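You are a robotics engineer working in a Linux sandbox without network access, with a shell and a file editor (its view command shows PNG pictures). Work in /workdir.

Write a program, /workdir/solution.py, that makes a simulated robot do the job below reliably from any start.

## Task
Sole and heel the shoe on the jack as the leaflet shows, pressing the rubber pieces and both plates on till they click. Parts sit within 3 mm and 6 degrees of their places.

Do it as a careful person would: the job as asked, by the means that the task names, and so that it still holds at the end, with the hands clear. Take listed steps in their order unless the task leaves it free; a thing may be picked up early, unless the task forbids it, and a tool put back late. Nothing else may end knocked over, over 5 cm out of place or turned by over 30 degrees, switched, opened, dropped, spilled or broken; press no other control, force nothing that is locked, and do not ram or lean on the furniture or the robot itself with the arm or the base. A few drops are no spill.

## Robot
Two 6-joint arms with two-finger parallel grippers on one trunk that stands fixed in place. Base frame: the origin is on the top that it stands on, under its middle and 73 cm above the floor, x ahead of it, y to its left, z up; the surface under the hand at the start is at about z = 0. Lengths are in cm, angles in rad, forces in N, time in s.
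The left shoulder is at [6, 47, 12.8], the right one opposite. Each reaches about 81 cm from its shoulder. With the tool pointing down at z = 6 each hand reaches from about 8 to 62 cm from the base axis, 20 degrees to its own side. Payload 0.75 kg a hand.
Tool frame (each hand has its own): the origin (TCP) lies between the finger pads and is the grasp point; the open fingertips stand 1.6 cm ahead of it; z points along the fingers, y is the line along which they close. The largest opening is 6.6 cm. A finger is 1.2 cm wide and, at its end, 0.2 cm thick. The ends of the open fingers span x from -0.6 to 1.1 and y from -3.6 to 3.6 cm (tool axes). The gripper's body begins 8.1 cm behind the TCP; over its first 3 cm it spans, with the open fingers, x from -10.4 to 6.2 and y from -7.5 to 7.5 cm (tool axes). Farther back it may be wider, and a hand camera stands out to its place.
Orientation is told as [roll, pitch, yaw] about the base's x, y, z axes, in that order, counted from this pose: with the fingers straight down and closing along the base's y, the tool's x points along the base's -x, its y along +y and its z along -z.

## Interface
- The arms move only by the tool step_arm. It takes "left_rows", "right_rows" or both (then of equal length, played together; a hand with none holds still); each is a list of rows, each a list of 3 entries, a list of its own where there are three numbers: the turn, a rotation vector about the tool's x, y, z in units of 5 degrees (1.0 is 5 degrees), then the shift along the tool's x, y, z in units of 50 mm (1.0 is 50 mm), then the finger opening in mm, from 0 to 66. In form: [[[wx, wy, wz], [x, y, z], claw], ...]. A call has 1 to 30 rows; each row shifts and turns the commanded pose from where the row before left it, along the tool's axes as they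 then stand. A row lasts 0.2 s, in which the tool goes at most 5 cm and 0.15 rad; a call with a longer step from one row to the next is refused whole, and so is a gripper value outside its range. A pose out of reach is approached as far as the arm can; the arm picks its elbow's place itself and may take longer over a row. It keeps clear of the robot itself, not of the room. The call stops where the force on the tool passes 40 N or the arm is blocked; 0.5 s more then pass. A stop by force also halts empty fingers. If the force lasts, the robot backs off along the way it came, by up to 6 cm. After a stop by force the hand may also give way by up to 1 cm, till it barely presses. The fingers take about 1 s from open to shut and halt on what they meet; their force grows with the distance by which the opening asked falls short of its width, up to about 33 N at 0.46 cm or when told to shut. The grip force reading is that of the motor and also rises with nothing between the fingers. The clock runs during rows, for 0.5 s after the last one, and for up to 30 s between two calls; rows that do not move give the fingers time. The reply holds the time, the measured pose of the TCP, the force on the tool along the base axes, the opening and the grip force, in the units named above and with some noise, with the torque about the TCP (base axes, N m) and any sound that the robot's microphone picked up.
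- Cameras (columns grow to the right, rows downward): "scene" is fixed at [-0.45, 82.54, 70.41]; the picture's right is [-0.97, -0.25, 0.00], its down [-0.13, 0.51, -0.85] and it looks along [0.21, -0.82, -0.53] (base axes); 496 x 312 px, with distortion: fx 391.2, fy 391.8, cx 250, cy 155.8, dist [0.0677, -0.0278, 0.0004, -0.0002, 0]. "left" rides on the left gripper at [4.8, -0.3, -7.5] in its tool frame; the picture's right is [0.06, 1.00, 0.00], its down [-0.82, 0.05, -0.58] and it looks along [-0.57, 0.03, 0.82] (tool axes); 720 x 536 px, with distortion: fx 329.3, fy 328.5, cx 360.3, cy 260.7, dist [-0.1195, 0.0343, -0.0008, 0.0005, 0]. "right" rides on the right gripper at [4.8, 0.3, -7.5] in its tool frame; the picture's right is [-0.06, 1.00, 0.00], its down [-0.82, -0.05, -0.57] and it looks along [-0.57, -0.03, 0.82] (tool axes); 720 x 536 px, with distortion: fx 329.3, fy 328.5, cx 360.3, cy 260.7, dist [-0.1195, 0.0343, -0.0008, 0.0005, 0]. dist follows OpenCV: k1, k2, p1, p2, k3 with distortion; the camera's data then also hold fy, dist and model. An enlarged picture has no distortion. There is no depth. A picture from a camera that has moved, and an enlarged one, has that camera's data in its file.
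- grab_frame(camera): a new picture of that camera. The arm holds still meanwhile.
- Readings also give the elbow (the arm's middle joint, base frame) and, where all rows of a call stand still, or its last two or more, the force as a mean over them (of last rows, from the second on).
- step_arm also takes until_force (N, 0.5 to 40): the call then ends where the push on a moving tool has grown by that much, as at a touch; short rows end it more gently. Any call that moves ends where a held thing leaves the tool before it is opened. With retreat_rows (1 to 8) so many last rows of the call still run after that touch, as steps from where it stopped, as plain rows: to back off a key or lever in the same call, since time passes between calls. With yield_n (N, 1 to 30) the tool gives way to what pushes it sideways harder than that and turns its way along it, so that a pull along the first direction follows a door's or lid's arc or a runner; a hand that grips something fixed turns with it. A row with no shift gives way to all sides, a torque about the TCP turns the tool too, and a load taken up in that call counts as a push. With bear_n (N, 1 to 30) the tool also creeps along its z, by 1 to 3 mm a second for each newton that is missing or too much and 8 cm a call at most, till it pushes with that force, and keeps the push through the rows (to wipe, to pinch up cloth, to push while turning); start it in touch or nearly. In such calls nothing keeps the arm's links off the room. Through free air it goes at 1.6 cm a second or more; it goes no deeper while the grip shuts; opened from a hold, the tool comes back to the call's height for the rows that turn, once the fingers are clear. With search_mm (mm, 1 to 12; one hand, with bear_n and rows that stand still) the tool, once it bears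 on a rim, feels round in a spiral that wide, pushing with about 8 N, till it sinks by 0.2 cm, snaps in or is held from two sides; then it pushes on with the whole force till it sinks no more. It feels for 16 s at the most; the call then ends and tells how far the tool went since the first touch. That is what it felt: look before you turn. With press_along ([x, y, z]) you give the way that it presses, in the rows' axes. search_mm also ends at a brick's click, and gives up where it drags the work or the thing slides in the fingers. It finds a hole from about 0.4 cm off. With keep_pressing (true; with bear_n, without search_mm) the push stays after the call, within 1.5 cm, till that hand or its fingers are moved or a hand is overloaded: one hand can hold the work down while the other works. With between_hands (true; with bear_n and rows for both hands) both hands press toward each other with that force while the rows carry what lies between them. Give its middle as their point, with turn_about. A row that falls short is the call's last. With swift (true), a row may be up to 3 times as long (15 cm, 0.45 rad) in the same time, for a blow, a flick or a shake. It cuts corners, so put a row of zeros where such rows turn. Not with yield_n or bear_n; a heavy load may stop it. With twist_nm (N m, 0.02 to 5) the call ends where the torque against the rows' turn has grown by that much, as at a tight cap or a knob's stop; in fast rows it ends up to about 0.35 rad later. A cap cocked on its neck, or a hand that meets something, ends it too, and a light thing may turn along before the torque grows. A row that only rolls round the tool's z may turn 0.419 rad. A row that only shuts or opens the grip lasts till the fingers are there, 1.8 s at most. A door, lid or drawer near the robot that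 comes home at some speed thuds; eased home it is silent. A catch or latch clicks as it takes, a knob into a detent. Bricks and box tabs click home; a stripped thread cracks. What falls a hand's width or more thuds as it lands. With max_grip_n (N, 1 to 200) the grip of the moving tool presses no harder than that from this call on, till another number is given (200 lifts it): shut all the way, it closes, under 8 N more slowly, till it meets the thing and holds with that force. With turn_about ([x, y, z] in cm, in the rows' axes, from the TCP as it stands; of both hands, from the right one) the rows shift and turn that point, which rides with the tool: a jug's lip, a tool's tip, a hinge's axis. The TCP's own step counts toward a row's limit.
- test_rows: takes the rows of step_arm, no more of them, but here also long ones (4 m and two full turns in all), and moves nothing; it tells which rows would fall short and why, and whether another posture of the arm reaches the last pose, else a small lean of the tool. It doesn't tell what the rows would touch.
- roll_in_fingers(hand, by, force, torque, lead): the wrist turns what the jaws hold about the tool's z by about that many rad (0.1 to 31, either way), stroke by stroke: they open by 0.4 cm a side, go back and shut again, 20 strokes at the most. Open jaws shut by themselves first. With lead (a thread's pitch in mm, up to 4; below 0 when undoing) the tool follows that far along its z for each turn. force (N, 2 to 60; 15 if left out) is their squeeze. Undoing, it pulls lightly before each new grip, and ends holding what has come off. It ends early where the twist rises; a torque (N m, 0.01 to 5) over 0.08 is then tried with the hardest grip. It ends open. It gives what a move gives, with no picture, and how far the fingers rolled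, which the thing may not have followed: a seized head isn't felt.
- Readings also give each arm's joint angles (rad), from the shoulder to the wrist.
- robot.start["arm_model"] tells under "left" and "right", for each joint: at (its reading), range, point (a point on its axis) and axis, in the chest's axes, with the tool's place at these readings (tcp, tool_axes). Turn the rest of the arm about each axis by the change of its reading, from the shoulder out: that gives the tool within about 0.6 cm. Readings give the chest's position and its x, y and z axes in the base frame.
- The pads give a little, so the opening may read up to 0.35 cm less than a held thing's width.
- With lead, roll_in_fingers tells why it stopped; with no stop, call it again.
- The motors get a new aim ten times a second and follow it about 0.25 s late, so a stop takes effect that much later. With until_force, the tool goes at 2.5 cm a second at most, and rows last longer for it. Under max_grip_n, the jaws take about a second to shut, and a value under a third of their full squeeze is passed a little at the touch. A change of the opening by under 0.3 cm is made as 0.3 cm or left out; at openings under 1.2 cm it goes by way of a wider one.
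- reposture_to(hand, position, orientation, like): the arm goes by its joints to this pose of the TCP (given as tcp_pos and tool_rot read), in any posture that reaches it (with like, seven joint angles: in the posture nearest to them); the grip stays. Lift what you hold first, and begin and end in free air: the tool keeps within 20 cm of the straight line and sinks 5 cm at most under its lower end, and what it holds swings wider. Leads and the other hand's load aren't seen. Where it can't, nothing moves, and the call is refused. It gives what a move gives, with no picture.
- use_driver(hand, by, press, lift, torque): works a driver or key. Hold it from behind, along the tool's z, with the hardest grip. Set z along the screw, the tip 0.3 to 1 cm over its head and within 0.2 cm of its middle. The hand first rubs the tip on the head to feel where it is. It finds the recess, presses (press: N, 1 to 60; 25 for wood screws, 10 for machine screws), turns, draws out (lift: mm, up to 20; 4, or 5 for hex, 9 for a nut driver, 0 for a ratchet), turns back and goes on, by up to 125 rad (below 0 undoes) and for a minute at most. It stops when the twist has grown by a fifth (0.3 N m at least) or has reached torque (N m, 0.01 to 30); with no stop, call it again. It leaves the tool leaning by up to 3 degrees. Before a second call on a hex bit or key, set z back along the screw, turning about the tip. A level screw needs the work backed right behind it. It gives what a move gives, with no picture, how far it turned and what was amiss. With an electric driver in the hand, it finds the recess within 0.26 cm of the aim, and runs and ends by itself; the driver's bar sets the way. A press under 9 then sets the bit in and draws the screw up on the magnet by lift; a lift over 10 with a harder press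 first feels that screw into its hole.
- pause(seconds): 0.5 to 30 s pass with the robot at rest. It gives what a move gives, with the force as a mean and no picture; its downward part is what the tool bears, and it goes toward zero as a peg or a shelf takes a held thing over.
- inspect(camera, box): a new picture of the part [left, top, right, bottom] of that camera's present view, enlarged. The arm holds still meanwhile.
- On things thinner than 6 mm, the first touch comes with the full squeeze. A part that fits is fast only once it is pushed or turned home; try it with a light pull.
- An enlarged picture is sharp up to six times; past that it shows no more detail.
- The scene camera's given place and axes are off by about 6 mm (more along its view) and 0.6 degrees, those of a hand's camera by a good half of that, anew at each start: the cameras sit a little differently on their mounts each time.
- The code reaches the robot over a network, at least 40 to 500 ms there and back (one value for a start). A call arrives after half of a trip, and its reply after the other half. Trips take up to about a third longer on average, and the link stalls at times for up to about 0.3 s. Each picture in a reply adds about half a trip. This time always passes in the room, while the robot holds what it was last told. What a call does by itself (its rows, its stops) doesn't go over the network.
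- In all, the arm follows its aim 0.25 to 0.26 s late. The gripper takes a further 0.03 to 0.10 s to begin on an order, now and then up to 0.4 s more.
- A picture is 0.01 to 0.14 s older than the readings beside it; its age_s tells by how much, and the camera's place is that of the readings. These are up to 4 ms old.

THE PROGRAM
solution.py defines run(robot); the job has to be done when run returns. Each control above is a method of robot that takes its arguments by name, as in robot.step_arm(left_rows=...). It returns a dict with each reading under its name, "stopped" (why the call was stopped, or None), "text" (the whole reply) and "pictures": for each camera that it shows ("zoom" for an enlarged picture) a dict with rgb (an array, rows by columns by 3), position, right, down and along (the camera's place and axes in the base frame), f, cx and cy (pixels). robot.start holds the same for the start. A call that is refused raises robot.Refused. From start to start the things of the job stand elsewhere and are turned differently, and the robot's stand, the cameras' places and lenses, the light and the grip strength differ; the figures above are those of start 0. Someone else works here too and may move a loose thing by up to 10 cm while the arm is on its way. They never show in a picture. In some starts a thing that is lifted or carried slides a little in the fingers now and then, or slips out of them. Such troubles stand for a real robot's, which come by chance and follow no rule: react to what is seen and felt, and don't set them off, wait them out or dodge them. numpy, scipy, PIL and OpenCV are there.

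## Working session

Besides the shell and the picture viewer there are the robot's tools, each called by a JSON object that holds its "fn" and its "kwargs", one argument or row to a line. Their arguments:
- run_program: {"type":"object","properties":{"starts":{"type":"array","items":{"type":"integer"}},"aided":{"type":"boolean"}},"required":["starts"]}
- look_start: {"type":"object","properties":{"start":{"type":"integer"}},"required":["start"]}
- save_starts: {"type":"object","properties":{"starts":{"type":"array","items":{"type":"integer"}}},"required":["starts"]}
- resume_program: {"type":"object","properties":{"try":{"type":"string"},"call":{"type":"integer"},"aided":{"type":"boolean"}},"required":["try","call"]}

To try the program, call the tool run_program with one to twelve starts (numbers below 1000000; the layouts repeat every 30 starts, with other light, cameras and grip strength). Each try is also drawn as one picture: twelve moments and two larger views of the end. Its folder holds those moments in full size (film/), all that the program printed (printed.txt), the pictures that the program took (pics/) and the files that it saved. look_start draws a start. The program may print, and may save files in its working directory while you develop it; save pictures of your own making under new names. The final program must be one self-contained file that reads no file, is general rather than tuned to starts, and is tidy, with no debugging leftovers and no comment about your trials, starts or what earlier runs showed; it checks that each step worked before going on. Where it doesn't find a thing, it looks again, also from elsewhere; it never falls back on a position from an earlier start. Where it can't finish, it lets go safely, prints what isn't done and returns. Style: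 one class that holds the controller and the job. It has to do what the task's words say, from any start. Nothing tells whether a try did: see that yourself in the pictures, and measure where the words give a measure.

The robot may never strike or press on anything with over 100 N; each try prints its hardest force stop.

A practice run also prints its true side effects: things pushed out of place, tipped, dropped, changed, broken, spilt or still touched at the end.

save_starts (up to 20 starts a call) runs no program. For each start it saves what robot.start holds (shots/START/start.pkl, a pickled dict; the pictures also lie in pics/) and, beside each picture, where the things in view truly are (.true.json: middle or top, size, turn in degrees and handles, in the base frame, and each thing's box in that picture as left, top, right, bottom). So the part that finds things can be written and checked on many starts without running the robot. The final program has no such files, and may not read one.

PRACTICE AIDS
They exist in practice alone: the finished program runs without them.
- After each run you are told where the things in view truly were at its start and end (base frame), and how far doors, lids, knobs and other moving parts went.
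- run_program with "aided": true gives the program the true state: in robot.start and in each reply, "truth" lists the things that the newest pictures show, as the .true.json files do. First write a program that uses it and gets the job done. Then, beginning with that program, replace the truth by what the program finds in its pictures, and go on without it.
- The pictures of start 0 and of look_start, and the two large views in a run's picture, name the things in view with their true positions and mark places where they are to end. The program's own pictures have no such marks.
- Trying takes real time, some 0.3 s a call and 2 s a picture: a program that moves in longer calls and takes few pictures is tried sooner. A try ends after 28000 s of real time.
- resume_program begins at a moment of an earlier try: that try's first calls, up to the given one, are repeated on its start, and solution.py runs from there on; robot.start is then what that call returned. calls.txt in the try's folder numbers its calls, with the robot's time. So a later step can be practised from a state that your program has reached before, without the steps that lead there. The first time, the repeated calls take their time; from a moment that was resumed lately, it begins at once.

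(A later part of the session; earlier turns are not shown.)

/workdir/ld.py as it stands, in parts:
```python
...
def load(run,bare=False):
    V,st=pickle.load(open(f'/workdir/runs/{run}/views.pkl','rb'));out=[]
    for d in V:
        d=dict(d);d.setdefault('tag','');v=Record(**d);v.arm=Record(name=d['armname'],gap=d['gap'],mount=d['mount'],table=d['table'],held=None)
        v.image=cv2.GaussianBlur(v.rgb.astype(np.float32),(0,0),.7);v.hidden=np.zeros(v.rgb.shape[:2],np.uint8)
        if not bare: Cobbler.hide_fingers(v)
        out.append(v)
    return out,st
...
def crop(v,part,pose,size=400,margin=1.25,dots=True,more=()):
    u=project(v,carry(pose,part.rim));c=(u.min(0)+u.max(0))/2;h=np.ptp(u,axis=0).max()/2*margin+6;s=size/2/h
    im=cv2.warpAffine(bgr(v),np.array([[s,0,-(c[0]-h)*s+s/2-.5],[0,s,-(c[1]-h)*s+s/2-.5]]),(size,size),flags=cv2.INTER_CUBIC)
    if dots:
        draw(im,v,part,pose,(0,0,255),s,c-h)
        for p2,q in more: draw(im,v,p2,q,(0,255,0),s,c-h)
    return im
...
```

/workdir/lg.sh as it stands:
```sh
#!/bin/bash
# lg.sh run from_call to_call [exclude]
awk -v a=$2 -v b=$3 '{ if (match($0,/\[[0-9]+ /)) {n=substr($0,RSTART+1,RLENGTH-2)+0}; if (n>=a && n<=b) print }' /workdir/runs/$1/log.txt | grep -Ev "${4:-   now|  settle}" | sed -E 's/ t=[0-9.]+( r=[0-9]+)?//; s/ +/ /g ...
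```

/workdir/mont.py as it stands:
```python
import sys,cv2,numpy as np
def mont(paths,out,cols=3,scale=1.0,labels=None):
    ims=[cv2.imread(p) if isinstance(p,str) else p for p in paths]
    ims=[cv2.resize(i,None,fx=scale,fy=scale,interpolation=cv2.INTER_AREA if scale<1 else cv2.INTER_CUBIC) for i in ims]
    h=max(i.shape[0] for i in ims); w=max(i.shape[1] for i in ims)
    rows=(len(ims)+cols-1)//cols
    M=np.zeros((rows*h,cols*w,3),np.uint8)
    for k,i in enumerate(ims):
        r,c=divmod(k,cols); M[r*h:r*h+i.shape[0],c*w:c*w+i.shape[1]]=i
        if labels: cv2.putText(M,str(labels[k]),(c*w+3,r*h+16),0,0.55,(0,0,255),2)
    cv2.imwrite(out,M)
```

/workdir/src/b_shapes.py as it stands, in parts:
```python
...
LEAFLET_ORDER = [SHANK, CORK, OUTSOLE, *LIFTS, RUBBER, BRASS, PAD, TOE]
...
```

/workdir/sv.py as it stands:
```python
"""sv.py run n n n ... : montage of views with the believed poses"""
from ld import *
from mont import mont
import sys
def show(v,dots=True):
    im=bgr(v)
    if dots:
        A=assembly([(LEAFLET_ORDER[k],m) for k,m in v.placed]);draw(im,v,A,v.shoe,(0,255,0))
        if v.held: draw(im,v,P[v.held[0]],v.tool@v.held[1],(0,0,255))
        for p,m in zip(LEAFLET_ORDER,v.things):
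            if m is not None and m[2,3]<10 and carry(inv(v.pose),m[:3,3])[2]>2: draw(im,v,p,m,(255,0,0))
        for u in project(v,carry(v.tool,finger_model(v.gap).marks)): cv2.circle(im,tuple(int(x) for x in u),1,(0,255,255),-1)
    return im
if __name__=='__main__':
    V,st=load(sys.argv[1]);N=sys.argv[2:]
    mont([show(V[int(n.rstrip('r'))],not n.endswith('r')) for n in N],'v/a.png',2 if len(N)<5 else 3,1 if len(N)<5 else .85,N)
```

```bash
cd /workdir && ls runs/020_start2 | head -50; ./lg.sh 020_start2 40 400
```

```text
calls.txt
ck_147.pkl
ck_184.pkl
ck_211.pkl
ck_40.pkl
ck_88.pkl
film
film.png
log.txt
pics
printed.txt
solution.py
views.pkl
[40] assign leather outsole .67 [29.742 32.397 1.499] 1
[40] assign rubber grip pad .94 [45.62 14.05 1.673] 2
[40] assign cork filler .92 [47.297 23.007 1.879] 5
[40] assign steel shank .89 [45.451 8.106 .617] 9
[40] assign tan heel lift .86 [ 24.8 -39.581 1.69 ] 0
[40] assign brass heel plate .84 [ 34.925 -45. 1.864] 3
[40] assign brown heel lift .80 [ 34.093 -38.468 1.975] 2
[40] assign steel toe plate .76 [ 35.74 -50.757 1.702] 5
[40] assign brown heel lift .75 [ 23.763 -30.428 1.797] 0
[40] assign rubber heel piece .69 [ 25.898 -48.738 1.686] 1
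[40] assign tan heel lift .50 [ 32.98 -28.461 2.027] 3
[40] board .848 [41.747 25.686 -.013]
[40] board .572 [ 30.292 -39.605 -1.385]
[40] posts [np.float64(.140), np.float64(.508)]
[40] posts [np.float64(.172), np.float64(.156)]
[40] CHECKPOINT 40 steel shank
[40] plan steel shank left cost 1.07 tilt 7 [-.154 -. -.021] w 1.4
[43] examine 16 steel shank merit .92 seen 1.00 [45.516 7.976 .134] slant 15.7
[45] examine 17 steel shank merit .62 seen 1.00 [45.547 8.026 .119] slant 16.0
[47] examine 18 steel shank merit .62 seen 1.00 [45.54 8.001 .138] slant 16.5
[50] lower [ .003 .001 -.001 -.111 .172 -.041] [-12.3 13.3 .4] [-. .005 -.001 -.001 .005 -.004]
[50] at part .674 .041 [ .003 .001 -.001 -.111 .172 -.041] [-12.3 13.3 .4]
[51] gripped 1.28 1.4 [ . -. . -.009 . . ] [-7.3 8.6 1.3]
[54] hold 19 sup .92 seen .83 miss [ .013 .015 -.011 -.028 -.006 .003] taken [ .002 .012 -.009 -.022 -.004 .001]
[54] shoe 19 sup .99 seen .22 [ .001 -.002 -. .016 -.01 .012]
[57] hold 20 sup .89 seen .82 miss [ .013 -.001 .003 -.008 .009 .017] taken [ .002 .001 .002 -.003 .007 .003]
[57] shoe 20 sup .89 seen .19 [-.001 -. -. .014 .022 -.035]
[60] entry .3 .904
[61] lower [ .007 .003 .002 -.066 .062 -.039] [ 2.6 -3.6 14.2] [ .001 .005 .005 . -.005 -.003]
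[61] down .039
[62] hold 21 sup .89 seen .82 miss [ .043 -.016 -.003 .007 .005 .061] taken [ .007 -.005 -. .008 .007 .013]
[62] shoe 21 sup .88 seen .20 [-.002 -.002 -. .021 -.031 -.014]
[62] down [ .003 .009 .001 -.046 .053 -.034] [ 2.6 -3.6 14.2]
[67] shoe 22 sup .96 seen .37 [-.001 -.003 -.002 .011 -.001 .014]
[67] seat 22 steel shank sup .90 merit .73 [ .025 -.036 .006 -.008 -.061 .015]
[70] shoe 23 sup .90 seen .18 [-.002 .005 -.004 -.012 .072 .005]
[70] seat 23 steel shank sup .74 merit .63 [ .129 -.108 .002 .059 -.177 .643]
[75] lower [-.002 .003 .001 -.119 -.065 -.115] [ 7.3 15.4 3.1] [-.001 -. -.005 -.003 .002 .003]
[76] lower [ .001 .002 -.001 -.046 -.028 -.023] [ 6.6 11.7 .8] [-.001 .004 -.005 -.003 .002 .003]
[76] touch .023
[78] rub [-.001 -.002 .003 .038 .06 .006] [ -7.9 -11.5 -.6]
[79] rub [ .005 -.003 .003 -.035 .217 -.036] [2.1 2.5 4.6]
[80] rub [ .005 -.004 -.002 -.072 .202 -.106] [ 8.5 16.9 14.6]
[81] rub [ .007 -.002 -.001 -.074 .202 -.107] [1.4 9.4 8.9]
[82] rub [ .002 .001 -.001 .014 .365 -.08 ] [ -7.5 -11.7 -.3]
[83] rub [-.001 -.002 -.004 .052 .362 -.158] [ 7.8 11.3 15.4]
[84] rub [ .012 -.008 -.004 -.091 .242 -.075] [10.2 20.8 13.9]
[85] rub [ .014 -.001 .003 -.105 .161 -.075] [-5.9 -3. 2.1]
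[88] shoe 24 sup .92 seen .16 [-.002 .005 -.002 .007 -.021 .006]
[88] seat 24 steel shank sup .74 merit .62 [ .081 -.053 . .217 -.279 .908]
[88] CHECKPOINT 88 cork filler
[88] plan cork filler left cost 1.20 tilt 34 [ .386 -. .382] w 4.79
[91] examine 25 cork filler merit .81 seen .93 [47.363 23.027 1.806] slant 1.6
[93] examine 26 cork filler merit .82 seen 1.00 [47.347 23.052 1.796] slant 1.5
[93] plan cork filler left cost 1.20 tilt 34 [-.386 -. .382] w 4.79
[96] examine 27 cork filler merit .87 seen 1.00 [47.345 23.03 1.822] slant 1.4
[98] examine 28 cork filler merit .77 seen .94 [47.372 23.092 1.837] slant 2.3
[100] examine 29 cork filler merit .89 seen 1.00 [47.36 23.042 1.879] slant .5
[105] lower [-.001 . -.002 .026 -.084 -.018] [-2.8 2.9 2. ] [-.001 -.006 .001 -.004 .006 -. ]
[105] at part .951 .018 [-.001 . -.002 .026 -.084 -.018] [-2.8 2.9 2. ]
[106] gripped 4.67 4.79 [-.006 .003 .002 .005 .012 .045] [ 3.7 -3.7 5.1]
[110] hold 30 sup .87 seen .79 miss [-.005 .01 -.003 .041 .002 -.061] taken [-.001 .006 -.001 .02 .003 -.021]
[110] shoe 30 sup .90 seen .37 [ .003 -.002 -.003 -.011 -.026 .039]
[113] hold 31 sup .77 seen .78 miss [ .016 .039 .008 .022 -. -.025] taken [ .003 .009 .001 .02 -.002 -.004]
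[113] shoe 31 sup .81 seen .18 [ .004 .001 -.002 .018 -.048 -.016]
[119] entry .4 1.314
[120] lower [ .001 .005 -.004 -.115 .046 -.171] [ 3.3 -5. 8.6] [-.002 .002 -.004 . .007 .001]
[121] lower [ .006 .002 .001 .011 .135 -.191] [ 2.1 -2.6 5.9] [-.002 .006 -.004 . .007 .001]
[121] down .191
[122] hold 32 sup .91 seen .79 miss [-.001 .011 -. -.022 .008 .009] taken [-. .003 -. -.01 .005 .001]
[122] shoe 32 sup .84 seen .18 [ .002 .001 -.001 -.026 -.032 .024]
[122] down [ .009 .002 -. -.002 .114 -.172] [ 2.1 -2.6 5.9]
[127] shoe 33 sup .92 seen .30 [ .001 .001 -.001 .006 .009 -.002]
[127] seat 33 cork filler sup .86 merit .76 [ .004 .007 -.001 -.031 -.001 .433]
[130] shoe 34 sup .88 seen .35 [ .005 .006 -.001 .055 -.038 .004]
[130] seat 34 cork filler sup .89 merit .81 [-.011 -.003 -.001 .067 -.079 .364]
[134] lower [-. -.002 -.001 -.008 -.098 -.108] [-.3 1.8 4.8] [.001 .001 .001 . .002 .003]
[135] lower [ .001 -.002 .003 -. -.047 .031] [5.6 9.8 3.9] [.001 .005 .001 . .002 .003]
[135] touch -.030
[137] rub [ .002 .002 -.003 . .052 -.04 ] [ -6.9 -11. 5.6]
[138] rub [-.001 -.001 -.004 -.006 .059 -.038] [ 3. -.9 10.7]
[139] rub [ .003 -.004 -.005 -.014 .055 -.048] [ 8. 10.1 15.4]
[140] rub [ .004 -.002 -.005 -.023 .058 -.047] [ 1.1 1.2 10.7]
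[141] rub [-.004 .003 -.005 .044 .165 -.041] [ -7.9 -11.8 3.3]
[142] rub [-.007 -.001 -.006 .041 .173 -.059] [ 6.7 4.1 16.1]
[143] rub [ .005 -.008 -.005 -.097 .03 -.057] [ 9.1 11.6 14.3]
[144] rub [ .011 . -.003 -.108 .023 -.05 ] [-5. -1.9 6.1]
[147] shoe 35 sup .88 seen .36 [ .004 .005 . -.001 -.008 .02 ]
[147] seat 35 cork filler sup .89 merit .79 [-.014 .003 -. .057 -.095 .358]
[147] CHECKPOINT 147 leather outsole
[147] plan leather outsole left cost .06 tilt 7 [-4.003 .259 -1.244] w 5.606
[151] examine 36 leather outsole merit .67 seen .45 [29.771 32.481 1.539] slant .3
[153] examine 37 leather outsole merit .73 seen .49 [29.733 32.449 1.546] slant .3
[155] examine 38 leather outsole merit .64 seen .48 [29.778 32.471 1.528] slant .2
[157] lower [ .002 .005 -.012 .01 -.125 -.025] [-1.5 -.6 11.8] [-.009 .003 .001 .004 .001 -.009]
[157] at part .908 .024 [ .002 .005 -.012 .01 -.125 -.025] [-1.5 -.6 11.8]
[158] gripped 5.62 5.606 [-.01 -.003 .004 -.007 -.47 .038] [-5.3 7.7 18.4]
[162] hold 39 sup .77 seen .44 miss [-.011 .005 .035 .121 .125 -.076] taken [-.007 .001 .024 .071 .03 -. ]
[162] shoe 39 sup .00 seen .00 [. . . . . .]
[164] hold 40 sup .85 seen .44 miss [-.008 .008 .015 .038 .137 -.125] taken [-.012 .007 .011 -.013 .098 -.068]
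[164] shoe 40 sup .85 seen .27 [-.003 .001 -.002 .006 -.013 .025]
[167] hold 41 sup .96 seen .44 miss [ .003 -.006 .008 .036 .068 .016] taken [-.001 -.004 .004 .009 .042 .016]
[167] shoe 41 sup .00 seen .00 [. . . . . .]
[173] entry 2.95 .792
[174] lower [ .003 -.002 -.001 -.046 .078 -.044] [ 1.9 -3.6 3.9] [-.004 -.001 -.008 -.001 .004 -.002]
[174] down .044
[175] hold 42 sup .97 seen .44 miss [ . -.044 -.002 .033 .003 .188] taken [-. -.019 -. .02 -.002 .045]
[175] shoe 42 sup .00 seen .00 [. . . . . .]
[175] down [-.016 -.005 -.001 -.047 .068 -.021] [ 1.9 -3.6 3.9]
[177] hold 43 sup .89 seen .44 miss [-.002 -.014 -.002 .018 -.001 .094] taken [-. -.006 -.001 .009 -.002 .018]
[177] shoe 43 sup .00 seen .00 [. . . . . .]
[177] entry .845 .925
[178] lower [-. -.001 .001 -.013 .098 -.356] [ 6.5 -13.6 1.9] [-.004 -.001 -.006 .002 .003 -.004]
[178] down .355
[179] hold 44 sup .91 seen .44 miss [-.002 -.009 -.002 .008 . .077] taken [-. -.003 -. .006 -.001 .012]
[179] shoe 44 sup .00 seen .00 [. . . . . .]
[179] down [-.004 -.002 .001 -.012 .105 -.344] [ 6.5 -13.6 1.9]
[184] shoe 45 sup .00 seen .00 [. . . . . .]
[184] seat 45 leather outsole sup .93 merit .48 [ .003 -.001 -.001 .017 -.015 -.002]
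[184] CHECKPOINT 184 brown heel lift
[184] plan brown heel lift right cost .08 tilt 7 [2.685 .07 .11 ] w 5.935
[187] examine 46 brown heel lift merit .77 seen .93 [ 34.217 -38.508 1.714] slant 1.0
[189] examine 47 brown heel lift merit .52 seen .88 [ 34.224 -38.478 1.711] slant .4
[191] examine 48 brown heel lift merit .45 seen .90 [ 34.23 -38.496 1.721] slant .6
[193] lower [-. . .002 .045 .088 -.149] [ 2. -.6 4.2] [-.001 -.004 . -.003 .014 .004]
[194] lower [ . -.004 -.001 .144 .009 -.088] [ 1.7 -.4 4.5] [-.001 . . -.003 .014 .004]
[194] at part .894 .088 [ . -.004 -.001 .144 .009 -.088] [ 1.7 -.4 4.5]
[195] gripped 5.82 5.935 [ . . -. .02 -.01 .02] [-.1 .4 6.1]
[198] hold 49 sup .83 seen .72 miss [.006 .01 .015 .085 .044 .005] taken [.002 .011 .013 .081 .041 .012]
[198] shoe 49 sup .67 seen .47 [ .004 -.014 -.017 -.059 -.198 .143]
[201] hold 50 sup .88 seen .73 miss [-.004 -.02 -.004 .021 -.002 -.001] taken [-.001 -.01 -.001 .014 -.001 .001]
[201] shoe 50 sup .99 seen .02 [ .001 .001 .002 .034 -.016 .021]
[202] entry 2.45 .715
[203] lower [-.002 -.002 .001 -.015 .017 -.032] [ 7.6 16.8 4.5] [-.002 -.006 .003 .001 .002 -.002]
[203] down .032
[204] hold 51 sup .90 seen .73 miss [-.002 -.011 -.002 .009 -. -. ] taken [-. -.004 -. .005 -. . ]
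[204] shoe 51 sup 1.00 seen .03 [-. .001 .001 .038 -.005 .012]
[204] down [ .003 -.001 .001 -.016 .016 -.037] [ 7.6 16.8 4.5]
[205] lower [-.003 .002 .001 -.037 .031 -.122] [ 7.5 15.3 3.1] [-.002 -.006 .003 .001 .002 -.002]
[206] lower [ .003 -.004 -.004 .066 .114 .068] [ -6.4 -12.1 -3.3] [-.002 -.002 .003 .001 .002 -.002]
[206] home -.066
[211] shoe 52 sup .98 seen .05 [ .001 -. -.001 .044 .013 .004]
[211] seat 52 brown heel lift sup .83 merit .63 [-.007 .009 -.001 .065 -.018 -.023]
[211] CHECKPOINT 211 tan heel lift
[211] plan tan heel lift right cost .09 tilt 7 [2.685 .07 .11 ] w 5.935
[213] examine 53 tan heel lift merit .78 seen .93 [ 24.816 -39.564 1.756] slant .2
[215] examine 54 tan heel lift merit .55 seen .92 [ 24.838 -39.543 1.76 ] slant .2
[217] examine 55 tan heel lift merit .45 seen .91 [ 24.821 -39.55 1.739] slant .1
[219] lower [ .003 -.001 -.001 -.028 .14 .01 ] [ .5 -1.6 6.2] [-.007 .001 -. -.003 .01 -.003]
[219] at part .943 -.009 [ .003 -.001 -.001 -.028 .14 .01 ] [ .5 -1.6 6.2]
[220] gripped 5.78 5.935 [-. .001 . .01 -.02 .03 ] [ .8 -.1 7.9]
 [221] step_arm ['stopped in row 5 (right hand): the held thing left the tool; the commanded pose is now the measured one']
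Traceback (most recent call last):
 File "solution.py", line 1524, in run
 if not t.done: c.fit_on(t)
 ~~~~~~~~^^^
 File "/workdir/hook.py", line 50, in fit_on
 s.checkpoint(thing.part.name);return super().fit_on(thing)
 ~~~~~~~~~~~~~~^^^^^^^
 File "solution.py", line 1499, in fit_on
 self.place(plan.arm, thing, part.twins[plan.goal])
 ~~~~~~~~~~^^^^^^^^^^^^^^^^^^^^^^^^^^^^^^^^^^^^^^^^
 File "solution.py", line 1404, in place
 if self.take_aim(arm, seat)[1]:
 ~~~~~~~~~~~~~^^^^^^^^^^^
 File "solution.py", line 1375, in take_aim
 slid = self.check_hold(view)
 File "solution.py", line 1339, in check_hold
 raise Halt(f"the {held.part.name} has slipped out")
<run_path>.Halt: the tan heel lift has slipped out
```

```bash
cd /workdir && ./lg.sh 020_start0 134 400 "   now|  settle|rub " | head -90; cat runs/020_start2/printed.txt | tail -30
```

```text
[134] shoe 32 sup .89 seen .35 [ .001 . . -.017 -.01 -.003]
[134] seat 32 cork filler sup .90 merit .85 [ .01 -.019 -.003 .047 -.132 .407]
[134] CHECKPOINT 134 leather outsole
[134] plan leather outsole left cost .89 tilt 21 [-6.867 .024 -1.309] w 6.088
[138] examine 33 leather outsole merit .55 seen 1.00 [12.625 15.641 1.635] slant 8.8
[140] examine 34 leather outsole merit .59 seen 1.00 [12.603 15.575 1.632] slant 8.8
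[142] examine 35 leather outsole merit .79 seen .88 [12.752 15.579 1.654] slant 8.4
[145] lower [-.002 -.003 -.003 -.033 -.151 -.04 ] [-.1 .4 3.6] [-.005 . -.002 .001 .006 -.002]
[145] at part .754 .040 [-.002 -.003 -.003 -.033 -.151 -.04 ] [-.1 .4 3.6]
[146] gripped 5.98 6.088 [ .001 . .002 -.021 .021 .04 ] [ .6 -2.5 6.9]
[149] hold 36 sup .27 seen .87 miss [-.01 .087 -.008 .419 .047 -.073] taken [-.011 .083 -.004 .196 .022 .105]
[149] shoe 36 sup .83 seen .57 [-.003 -.003 .003 -.058 .01 -.051]
[152] hold 37 sup .32 seen .93 miss [ .141 .063 -.094 .291 .179 .229] taken [ .121 .062 -.081 .292 .129 .196]
[152] shoe 37 sup .66 seen .10 [ .011 .001 -.008 -.023 -.111 .111]
[158] entry 2.95 32.935
[159] lower [ .008 -.003 -.053 -.981 -.407 -.793] [11.5 3.3 18.3] [ .015 .003 -.001 .015 .003 -.015]
[159] down .786
[160] hold 38 sup .27 seen .97 miss [ .023 .042 -.03 .201 .264 .526] taken [ .021 .045 -.025 .293 .194 .377]
[160] shoe 38 sup .61 seen .09 [ .011 .004 -.003 -.095 -.211 .072]
[160] down [ .008 -.003 -.053 -1.34 -.389 -.849] [11.5 3.3 18.3]
[162] hold 39 sup .31 seen .80 miss [. .213 .01 1.214 .042 .013] taken [-.002 .212 .012 1.033 .028 .185]
[162] shoe 39 sup .62 seen .07 [ .012 -.022 -.019 -.018 -.09 .195]
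[168] entry .845 35.043
[169] lower [ .052 .007 -.067 -.959 -.004 -2.559] [10.3 1.7 28.3] [ .015 .015 .015 .01 .015 -.015]
[169] down 2.560
[170] hold 40 sup .26 seen .78 miss [-.022 -.073 .019 1.877 .013 -.968] taken [-.023 -.08 .026 1.419 .023 -.457]
[170] shoe 40 sup .63 seen .08 [ .007 -.019 -.019 -.044 -.016 .087]
[170] down [ .052 .007 -.067 -1.413 -.034 -2.913] [10.3 1.7 28.3]
 [172] step_arm ['heard: thud']
[175] shoe 41 sup .00 seen .00 [ . . . . -. .]
[175] seat 41 leather outsole sup .63 merit .40 [-.007 .002 -.01 .058 -.029 -.494]
[175] CHECKPOINT 175 brown heel lift
[175] plan brown heel lift right cost .09 tilt 14 [2.571 .065 .169] w 5.935
[178] examine 42 brown heel lift merit .69 seen .91 [ 32.363 -35.501 1.937] slant .6
[180] examine 43 brown heel lift merit .58 seen .84 [ 32.353 -35.422 1.933] slant .2
[182] examine 44 brown heel lift merit .67 seen .91 [ 32.383 -35.459 1.922] slant .3
[184] lower [ .001 . .003 -.13 .079 -.065] [1.9 .6 4.7] [-.002 .001 .001 .002 .004 -. ]
[184] at part .841 .064 [ .001 . .003 -.13 .079 -.065] [1.9 .6 4.7]
[185] gripped 5.85 5.935 [ . -. .002 -.003 .005 .031] [ .4 -1.4 4.9]
[188] hold 45 sup .84 seen .68 miss [-.012 -.101 -.008 .093 -.004 .241] taken [-.01 -.079 -.007 .109 .001 .104]
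[188] shoe 45 sup .54 seen .46 [-.009 -.011 -.001 -.017 -.019 .14 ]
[191] hold 46 sup .84 seen .68 miss [-.004 -.022 -.003 -.016 -.006 .134] taken [-.002 -.01 -.001 -.004 -.001 .038]
[191] shoe 46 sup .90 seen .03 [-.005 -.001 -.005 .013 .099 -.528]
[193] entry 2.45 .980
[194] lower [-.011 .006 -.001 -.056 -.013 -.745] [ 6.3 12.6 6.5] [-.001 .004 .002 . .006 .001]
[194] down .745
[195] hold 47 sup .81 seen .68 miss [-.001 -.006 -.001 .001 -.003 .078] taken [-. -.002 -. .007 -.001 .018]
[195] shoe 47 sup .89 seen .03 [-.006 -.003 -.01 .027 .069 -.532]
[195] down [-.009 .006 -.001 -.064 -.043 -.762] [ 6.3 12.6 6.5]
[196] lower [ .006 . -.005 -.012 .006 .21 ] [.6 1. 4.4] [-.001 .004 .002 . .006 .001]
[196] home -.209
[201] shoe 48 sup .97 seen .05 [-.005 -.004 -.01 .029 .081 -.496]
[201] seat 48 brown heel lift sup .86 merit .73 [-.004 .009 -.002 -.147 .001 -.512]
[201] CHECKPOINT 201 tan heel lift
[201] plan tan heel lift right cost .09 tilt 14 [2.571 .065 .169] w 5.935
[203] examine 49 tan heel lift merit .66 seen .90 [ 23.087 -33.578 1.919] slant .9
[205] examine 50 tan heel lift merit .67 seen .90 [ 23.073 -33.566 1.913] slant .5
[207] examine 51 tan heel lift merit .53 seen .85 [ 23.126 -33.566 1.867] slant .1
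[209] lower [-.001 .002 -.002 -.012 -.052 .004] [ 1.6 -.6 5.9] [ .001 .003 .001 -.001 .002 -.001]
[209] at part .855 -.003 [-.001 .002 -.002 -.012 -.052 .004] [ 1.6 -.6 5.9]
[210] gripped 5.89 5.935 [-. -. . .02 -.002 .019] [ .5 -.1 4.6]
[213] hold 52 sup .86 seen .72 miss [ .003 -.001 .009 -.191 .012 -.078] taken [ .001 -.005 .007 -.191 .01 -.052]
[213] shoe 52 sup .60 seen .43 [ .013 .012 -.002 .092 -.134 -.409]
[216] hold 53 sup .90 seen .72 miss [-.002 -. -.001 .001 .001 -.029] taken [-.001 -. -. -.002 .001 -.009]
[216] shoe 53 sup .90 seen .03 [-.006 -. -.001 -.026 .103 -.471]
[222] entry 1.950 1.534
[223] lower [-.014 .006 -.007 .073 -.208 -.746] [1.1 1.6 9.8] [-. -.003 -.004 .001 .003 -.002]
[223] down .748
[224] hold 54 sup .85 seen .72 miss [-.003 -.002 -.001 .005 -.002 -.02 ] taken [-.001 -.001 -. .001 -.002 -.005]
[224] shoe 54 sup .88 seen .03 [-.005 -. -.002 -.025 .114 -.428]
[224] down [-.013 .007 -.007 .079 -.228 -.784] [1.1 1.6 9.8]
[225] lower [-.04 .015 -.003 -.052 -.471 -2.011] [ 1.1 6.8 21. ] [-. -.003 -.004 .001 .003 -.002]
[225] home 2.028
[230] shoe 55 sup .34 seen .13 [-.004 -.003 -.011 .003 .031 -.431]
[230] seat 55 tan heel lift sup .36 merit .34 [ .036 .057 .013 -.101 -.49 .137]
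[230] CHECKPOINT 230 brown heel lift
[230] plan brown heel lift right cost .09 tilt 14 [2.571 .065 .169] w 5.935
[232] examine 56 brown heel lift merit .69 seen .97 [ 24.731 -24.635 1.82 ] slant .6
[234] examine 57 brown heel lift merit .61 seen .87 [ 24.758 -24.676 1.795] slant .3
[236] examine 58 brown heel lift merit .54 seen .88 [ 24.769 -24.636 1.793] slant .2
[238] lower [ .003 .005 .003 -.094 .032 .049] [ 1.2 -.7 4.3] [-.001 .001 .007 .002 -.002 -.001]
[238] at part .956 -.048 [ .003 .005 .003 -.094 .032 .049] [ 1.2 -.7 4.3]
[239] gripped 5.89 5.935 [-.003 -.003 .002 .036 -.054 -.004] [-.5 .4 6.7]
[242] hold 59 sup .86 seen .70 miss [-.013 -. -.017 -.222 -.019 -.073] taken [-.008 -.006 -.014 -.218 -.017 -.054]
[242] shoe 59 sup .15 seen .39 [ .004 . -.005 .058 -.053 .154]
[244] hold 60 sup .82 seen .70 miss [-.002 .004 .001 .005 .003 -.016] taken [-.001 .002 .001 .003 .002 -.005]
[244] shoe 60 sup .11 seen .37 [ . -.002 -.006 .026 .122 .224]
[246] hold 61 sup .82 seen .70 miss [ .003 -. -. -.002 -.001 -.005] taken [ .001 -. -. -.002 -.001 -.001]
[246] shoe 61 sup .12 seen .37 [-.005 .001 .018 -.243 -.19 -.018]
Traceback (most recent call last):
failed
```

View /workdir/runs/020_start2/film.png

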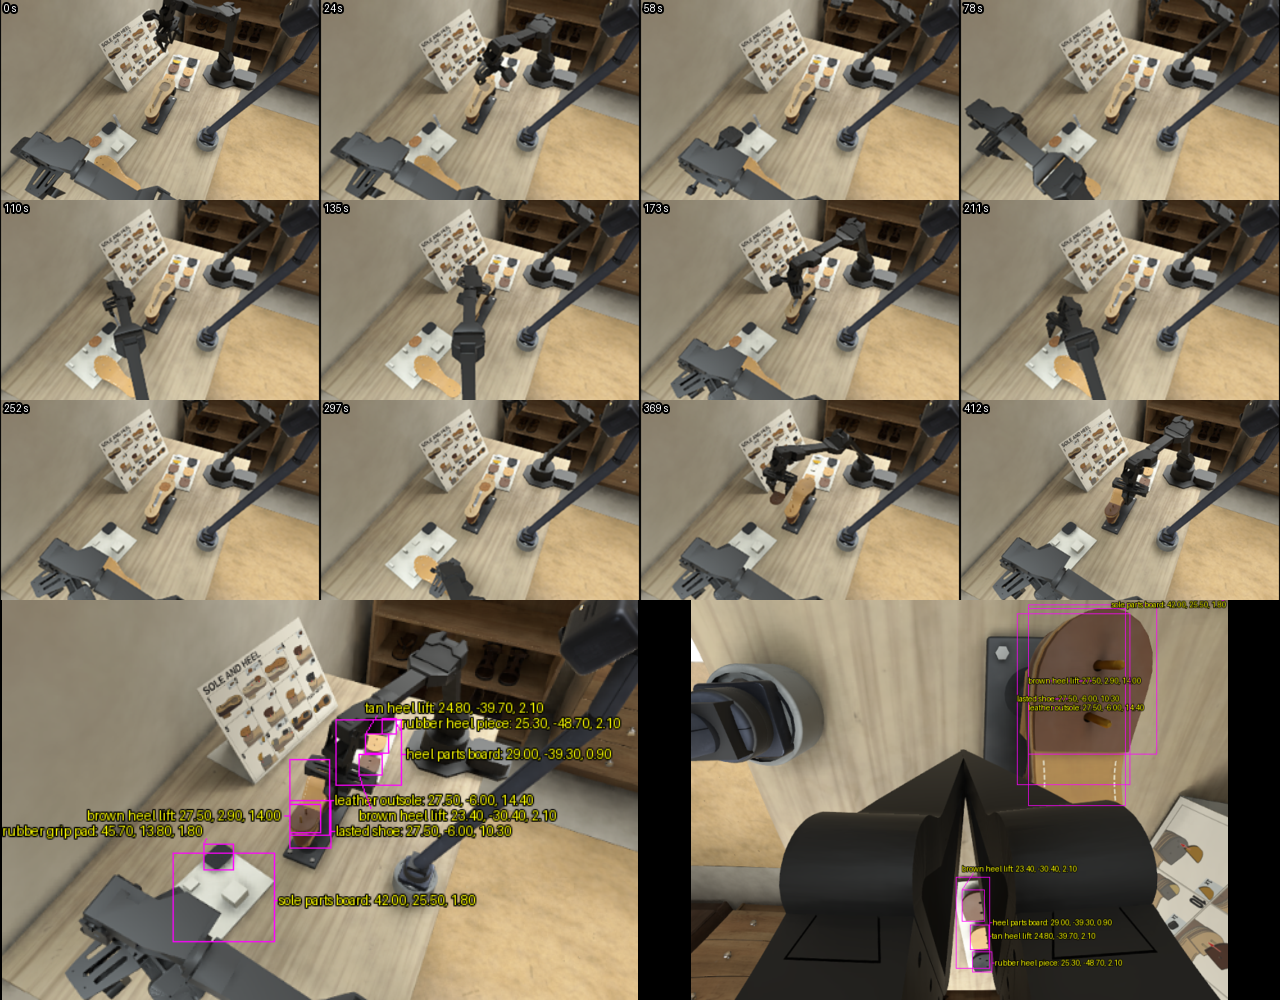

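```bash
cd /workdir && python sv.py 020_start0 35 36 37 38 && cat ld.py | head -40
```

```text
import pickle,cv2,numpy as np,glob
from cob import *
np.set_printoptions(precision=3,suppress=True,linewidth=200)
def load(run,bare=False):
    V,st=pickle.load(open(f'/workdir/runs/{run}/views.pkl','rb'));out=[]
    for d in V:
        d=dict(d);d.setdefault('tag','');v=Record(**d);v.arm=Record(name=d['armname'],gap=d['gap'],mount=d['mount'],table=d['table'],held=None)
        v.image=cv2.GaussianBlur(v.rgb.astype(np.float32),(0,0),.7);v.hidden=np.zeros(v.rgb.shape[:2],np.uint8)
        if not bare: Cobbler.hide_fingers(v)
        out.append(v)
    return out,st
def bgr(v): return v.rgb[:,:,::-1].copy()
def draw(im,v,part,pose,col=(0,0,255),s=1,off=(0,0)):
    p,_,_=edges(part,carry(inv(pose),v.pose[:3,3]),v.f)
    for u in (project(v,carry(pose,p))-off+.5)*s-.5: cv2.circle(im,tuple(int(x) for x in np.round(np.clip(u,-1e4,1e4)*8)),6,col,-1,cv2.LINE_AA,3)
    return im
def crop(v,part,pose,size=400,margin=1.25,dots=True,more=()):
    u=project(v,carry(pose,part.rim));c=(u.min(0)+u.max(0))/2;h=np.ptp(u,axis=0).max()/2*margin+6;s=size/2/h
    im=cv2.warpAffine(bgr(v),np.array([[s,0,-(c[0]-h)*s+s/2-.5],[0,s,-(c[1]-h)*s+s/2-.5]]),(size,size),flags=cv2.INTER_CUBIC)
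    if dots:
        draw(im,v,part,pose,(0,0,255),s,c-h)
        for p2,q in more: draw(im,v,p2,q,(0,255,0),s,c-h)
    return im
def rectify(v,plane,half,scale):
    size=(int(2*half[0]*scale),int(2*half[1]*scale))
    sheet=plane@shift(-half[0],half[1],0)@np.diag([1/scale,-1/scale,1,1])
    warp=np.array([[v.f,0,v.centre[0]],[0,v.f,v.centre[1]],[0,0,1]])@(inv(v.pose)@sheet)[:3,[0,1,3]]
    return cv2.warpPerspective(bgr(v),warp,size,flags=cv2.INTER_CUBIC|cv2.WARP_INVERSE_MAP)
def grid(im,half,scale,step=1,col=(0,200,0)):
    o=im.copy()
    for x in np.arange(-50,50,step):
        u=int(round((x+half[0])*scale));cv2.line(o,(u,0),(u,9999),col,1);cv2.putText(im,'%g'%x,(u+1,10),0,.35,(0,0,255));cv2.putText(o,'%g'%x,(u+1,10),0,.35,(0,0,255))
        u=int(round((half[1]-x)*scale));cv2.line(o,(0,u),(9999,u),col,1);cv2.putText(im,'%g'%x,(0,u-1),0,.35,(0,0,255));cv2.putText(o,'%g'%x,(0,u-1),0,.35,(0,0,255))
    return cv2.addWeighted(im,.6,o,.4,0)
def table(v):
    X=np.array([(x,y,0) for x in range(8,50,2) for y in range(-56,58,2)],float)
    return np.median(tone(pixels_at(v.image,project(v,X[in_sight(v,X)]))[:,0]),0)
def load15(run):
    V,st=load(run);tr={(t['name'],tuple(t['centre'])):t for v in V for t in v.truth or []}
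    d=st['shoe'][:3,3]-[*[t for t in tr.values() if t['name']=='lasted shoe'][0]['centre'][:2],13.35]
```

View /workdir/v/a.png

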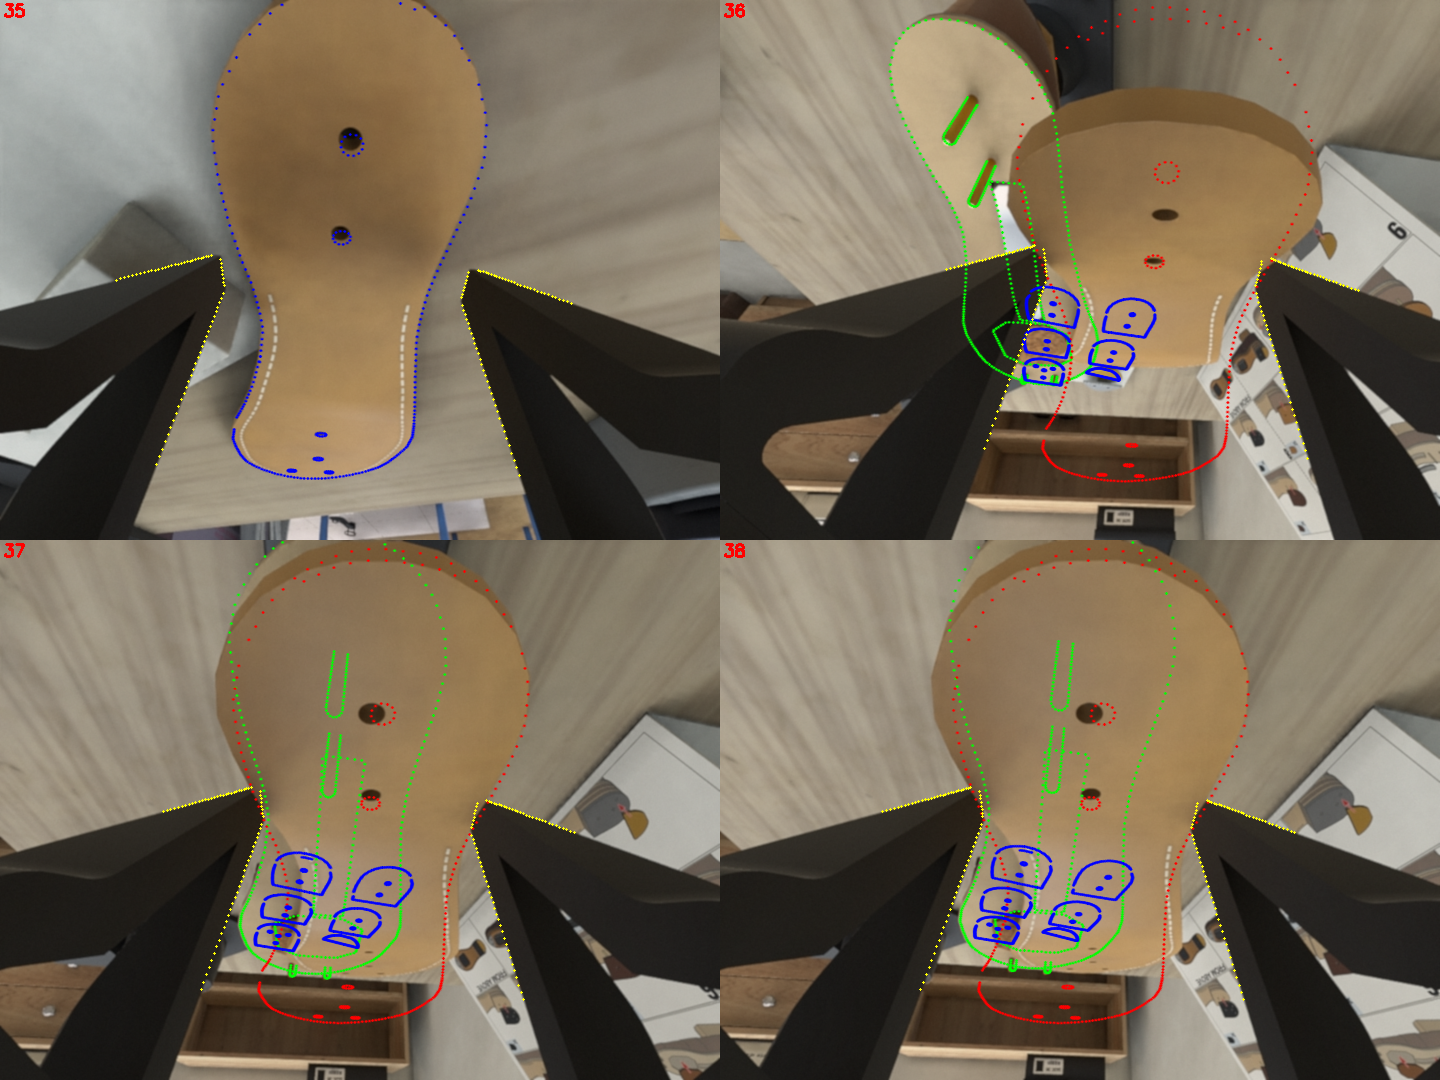

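```bash
cd /workdir && cat > t.py <<'E'
from ld import *
from mont import mont
ims=[];lab=[]
for run,ns in (('020_start0',((21,0),(22,0),(30,1),(32,1))),('020_start2',((22,0),(24,0),(33,1),(35,1)))):
    V,st=load(run)
    for n,k in ns:
        v=V[n];p=LEAFLET_ORDER[k]
        ims.append(crop(v,p,v.shoe@p.seat,380,1.15,False));lab.append(f'{run[-1]}:{n}')
mont(ims,'v/a.png',4,1,lab)
E
python t.py; grep -n "seat " runs/020_start0/log.txt | cut -c1-80 | head
```

```text
49:[71 t=144 r=188] seat 22 steel shank sup 0.77 merit 0.48 [-0.104  0.059  0.00
51:[74 t=154 r=201] seat 23 steel shank sup 0.89 merit 0.55 [-0.306 -0.001 -0.06
64:[89 t=172 r=222] seat 24 steel shank sup 0.68 merit 0.42 [-0.008  0.03   0.01
91:[115 t=221 r=291] seat 30 cork filler sup 0.67 merit 0.58 [ 0.026  0.059  0.0
93:[118 t=231 r=301] seat 31 cork filler sup 0.89 merit 0.84 [-0.041 -0.03  -0.0
107:[134 t=249 r=330] seat 32 cork filler sup 0.90 merit 0.85 [ 0.01  -0.019 -0.
156:[175 t=323 r=481] seat 41 leather outsole sup 0.63 merit 0.40 [-0.007  0.002
186:[201 t=362 r=544] seat 48 brown heel lift sup 0.86 merit 0.73 [-0.004  0.009
220:[230 t=406 r=611] seat 55 tan heel lift sup 0.36 merit 0.34 [ 0.036  0.057  
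```

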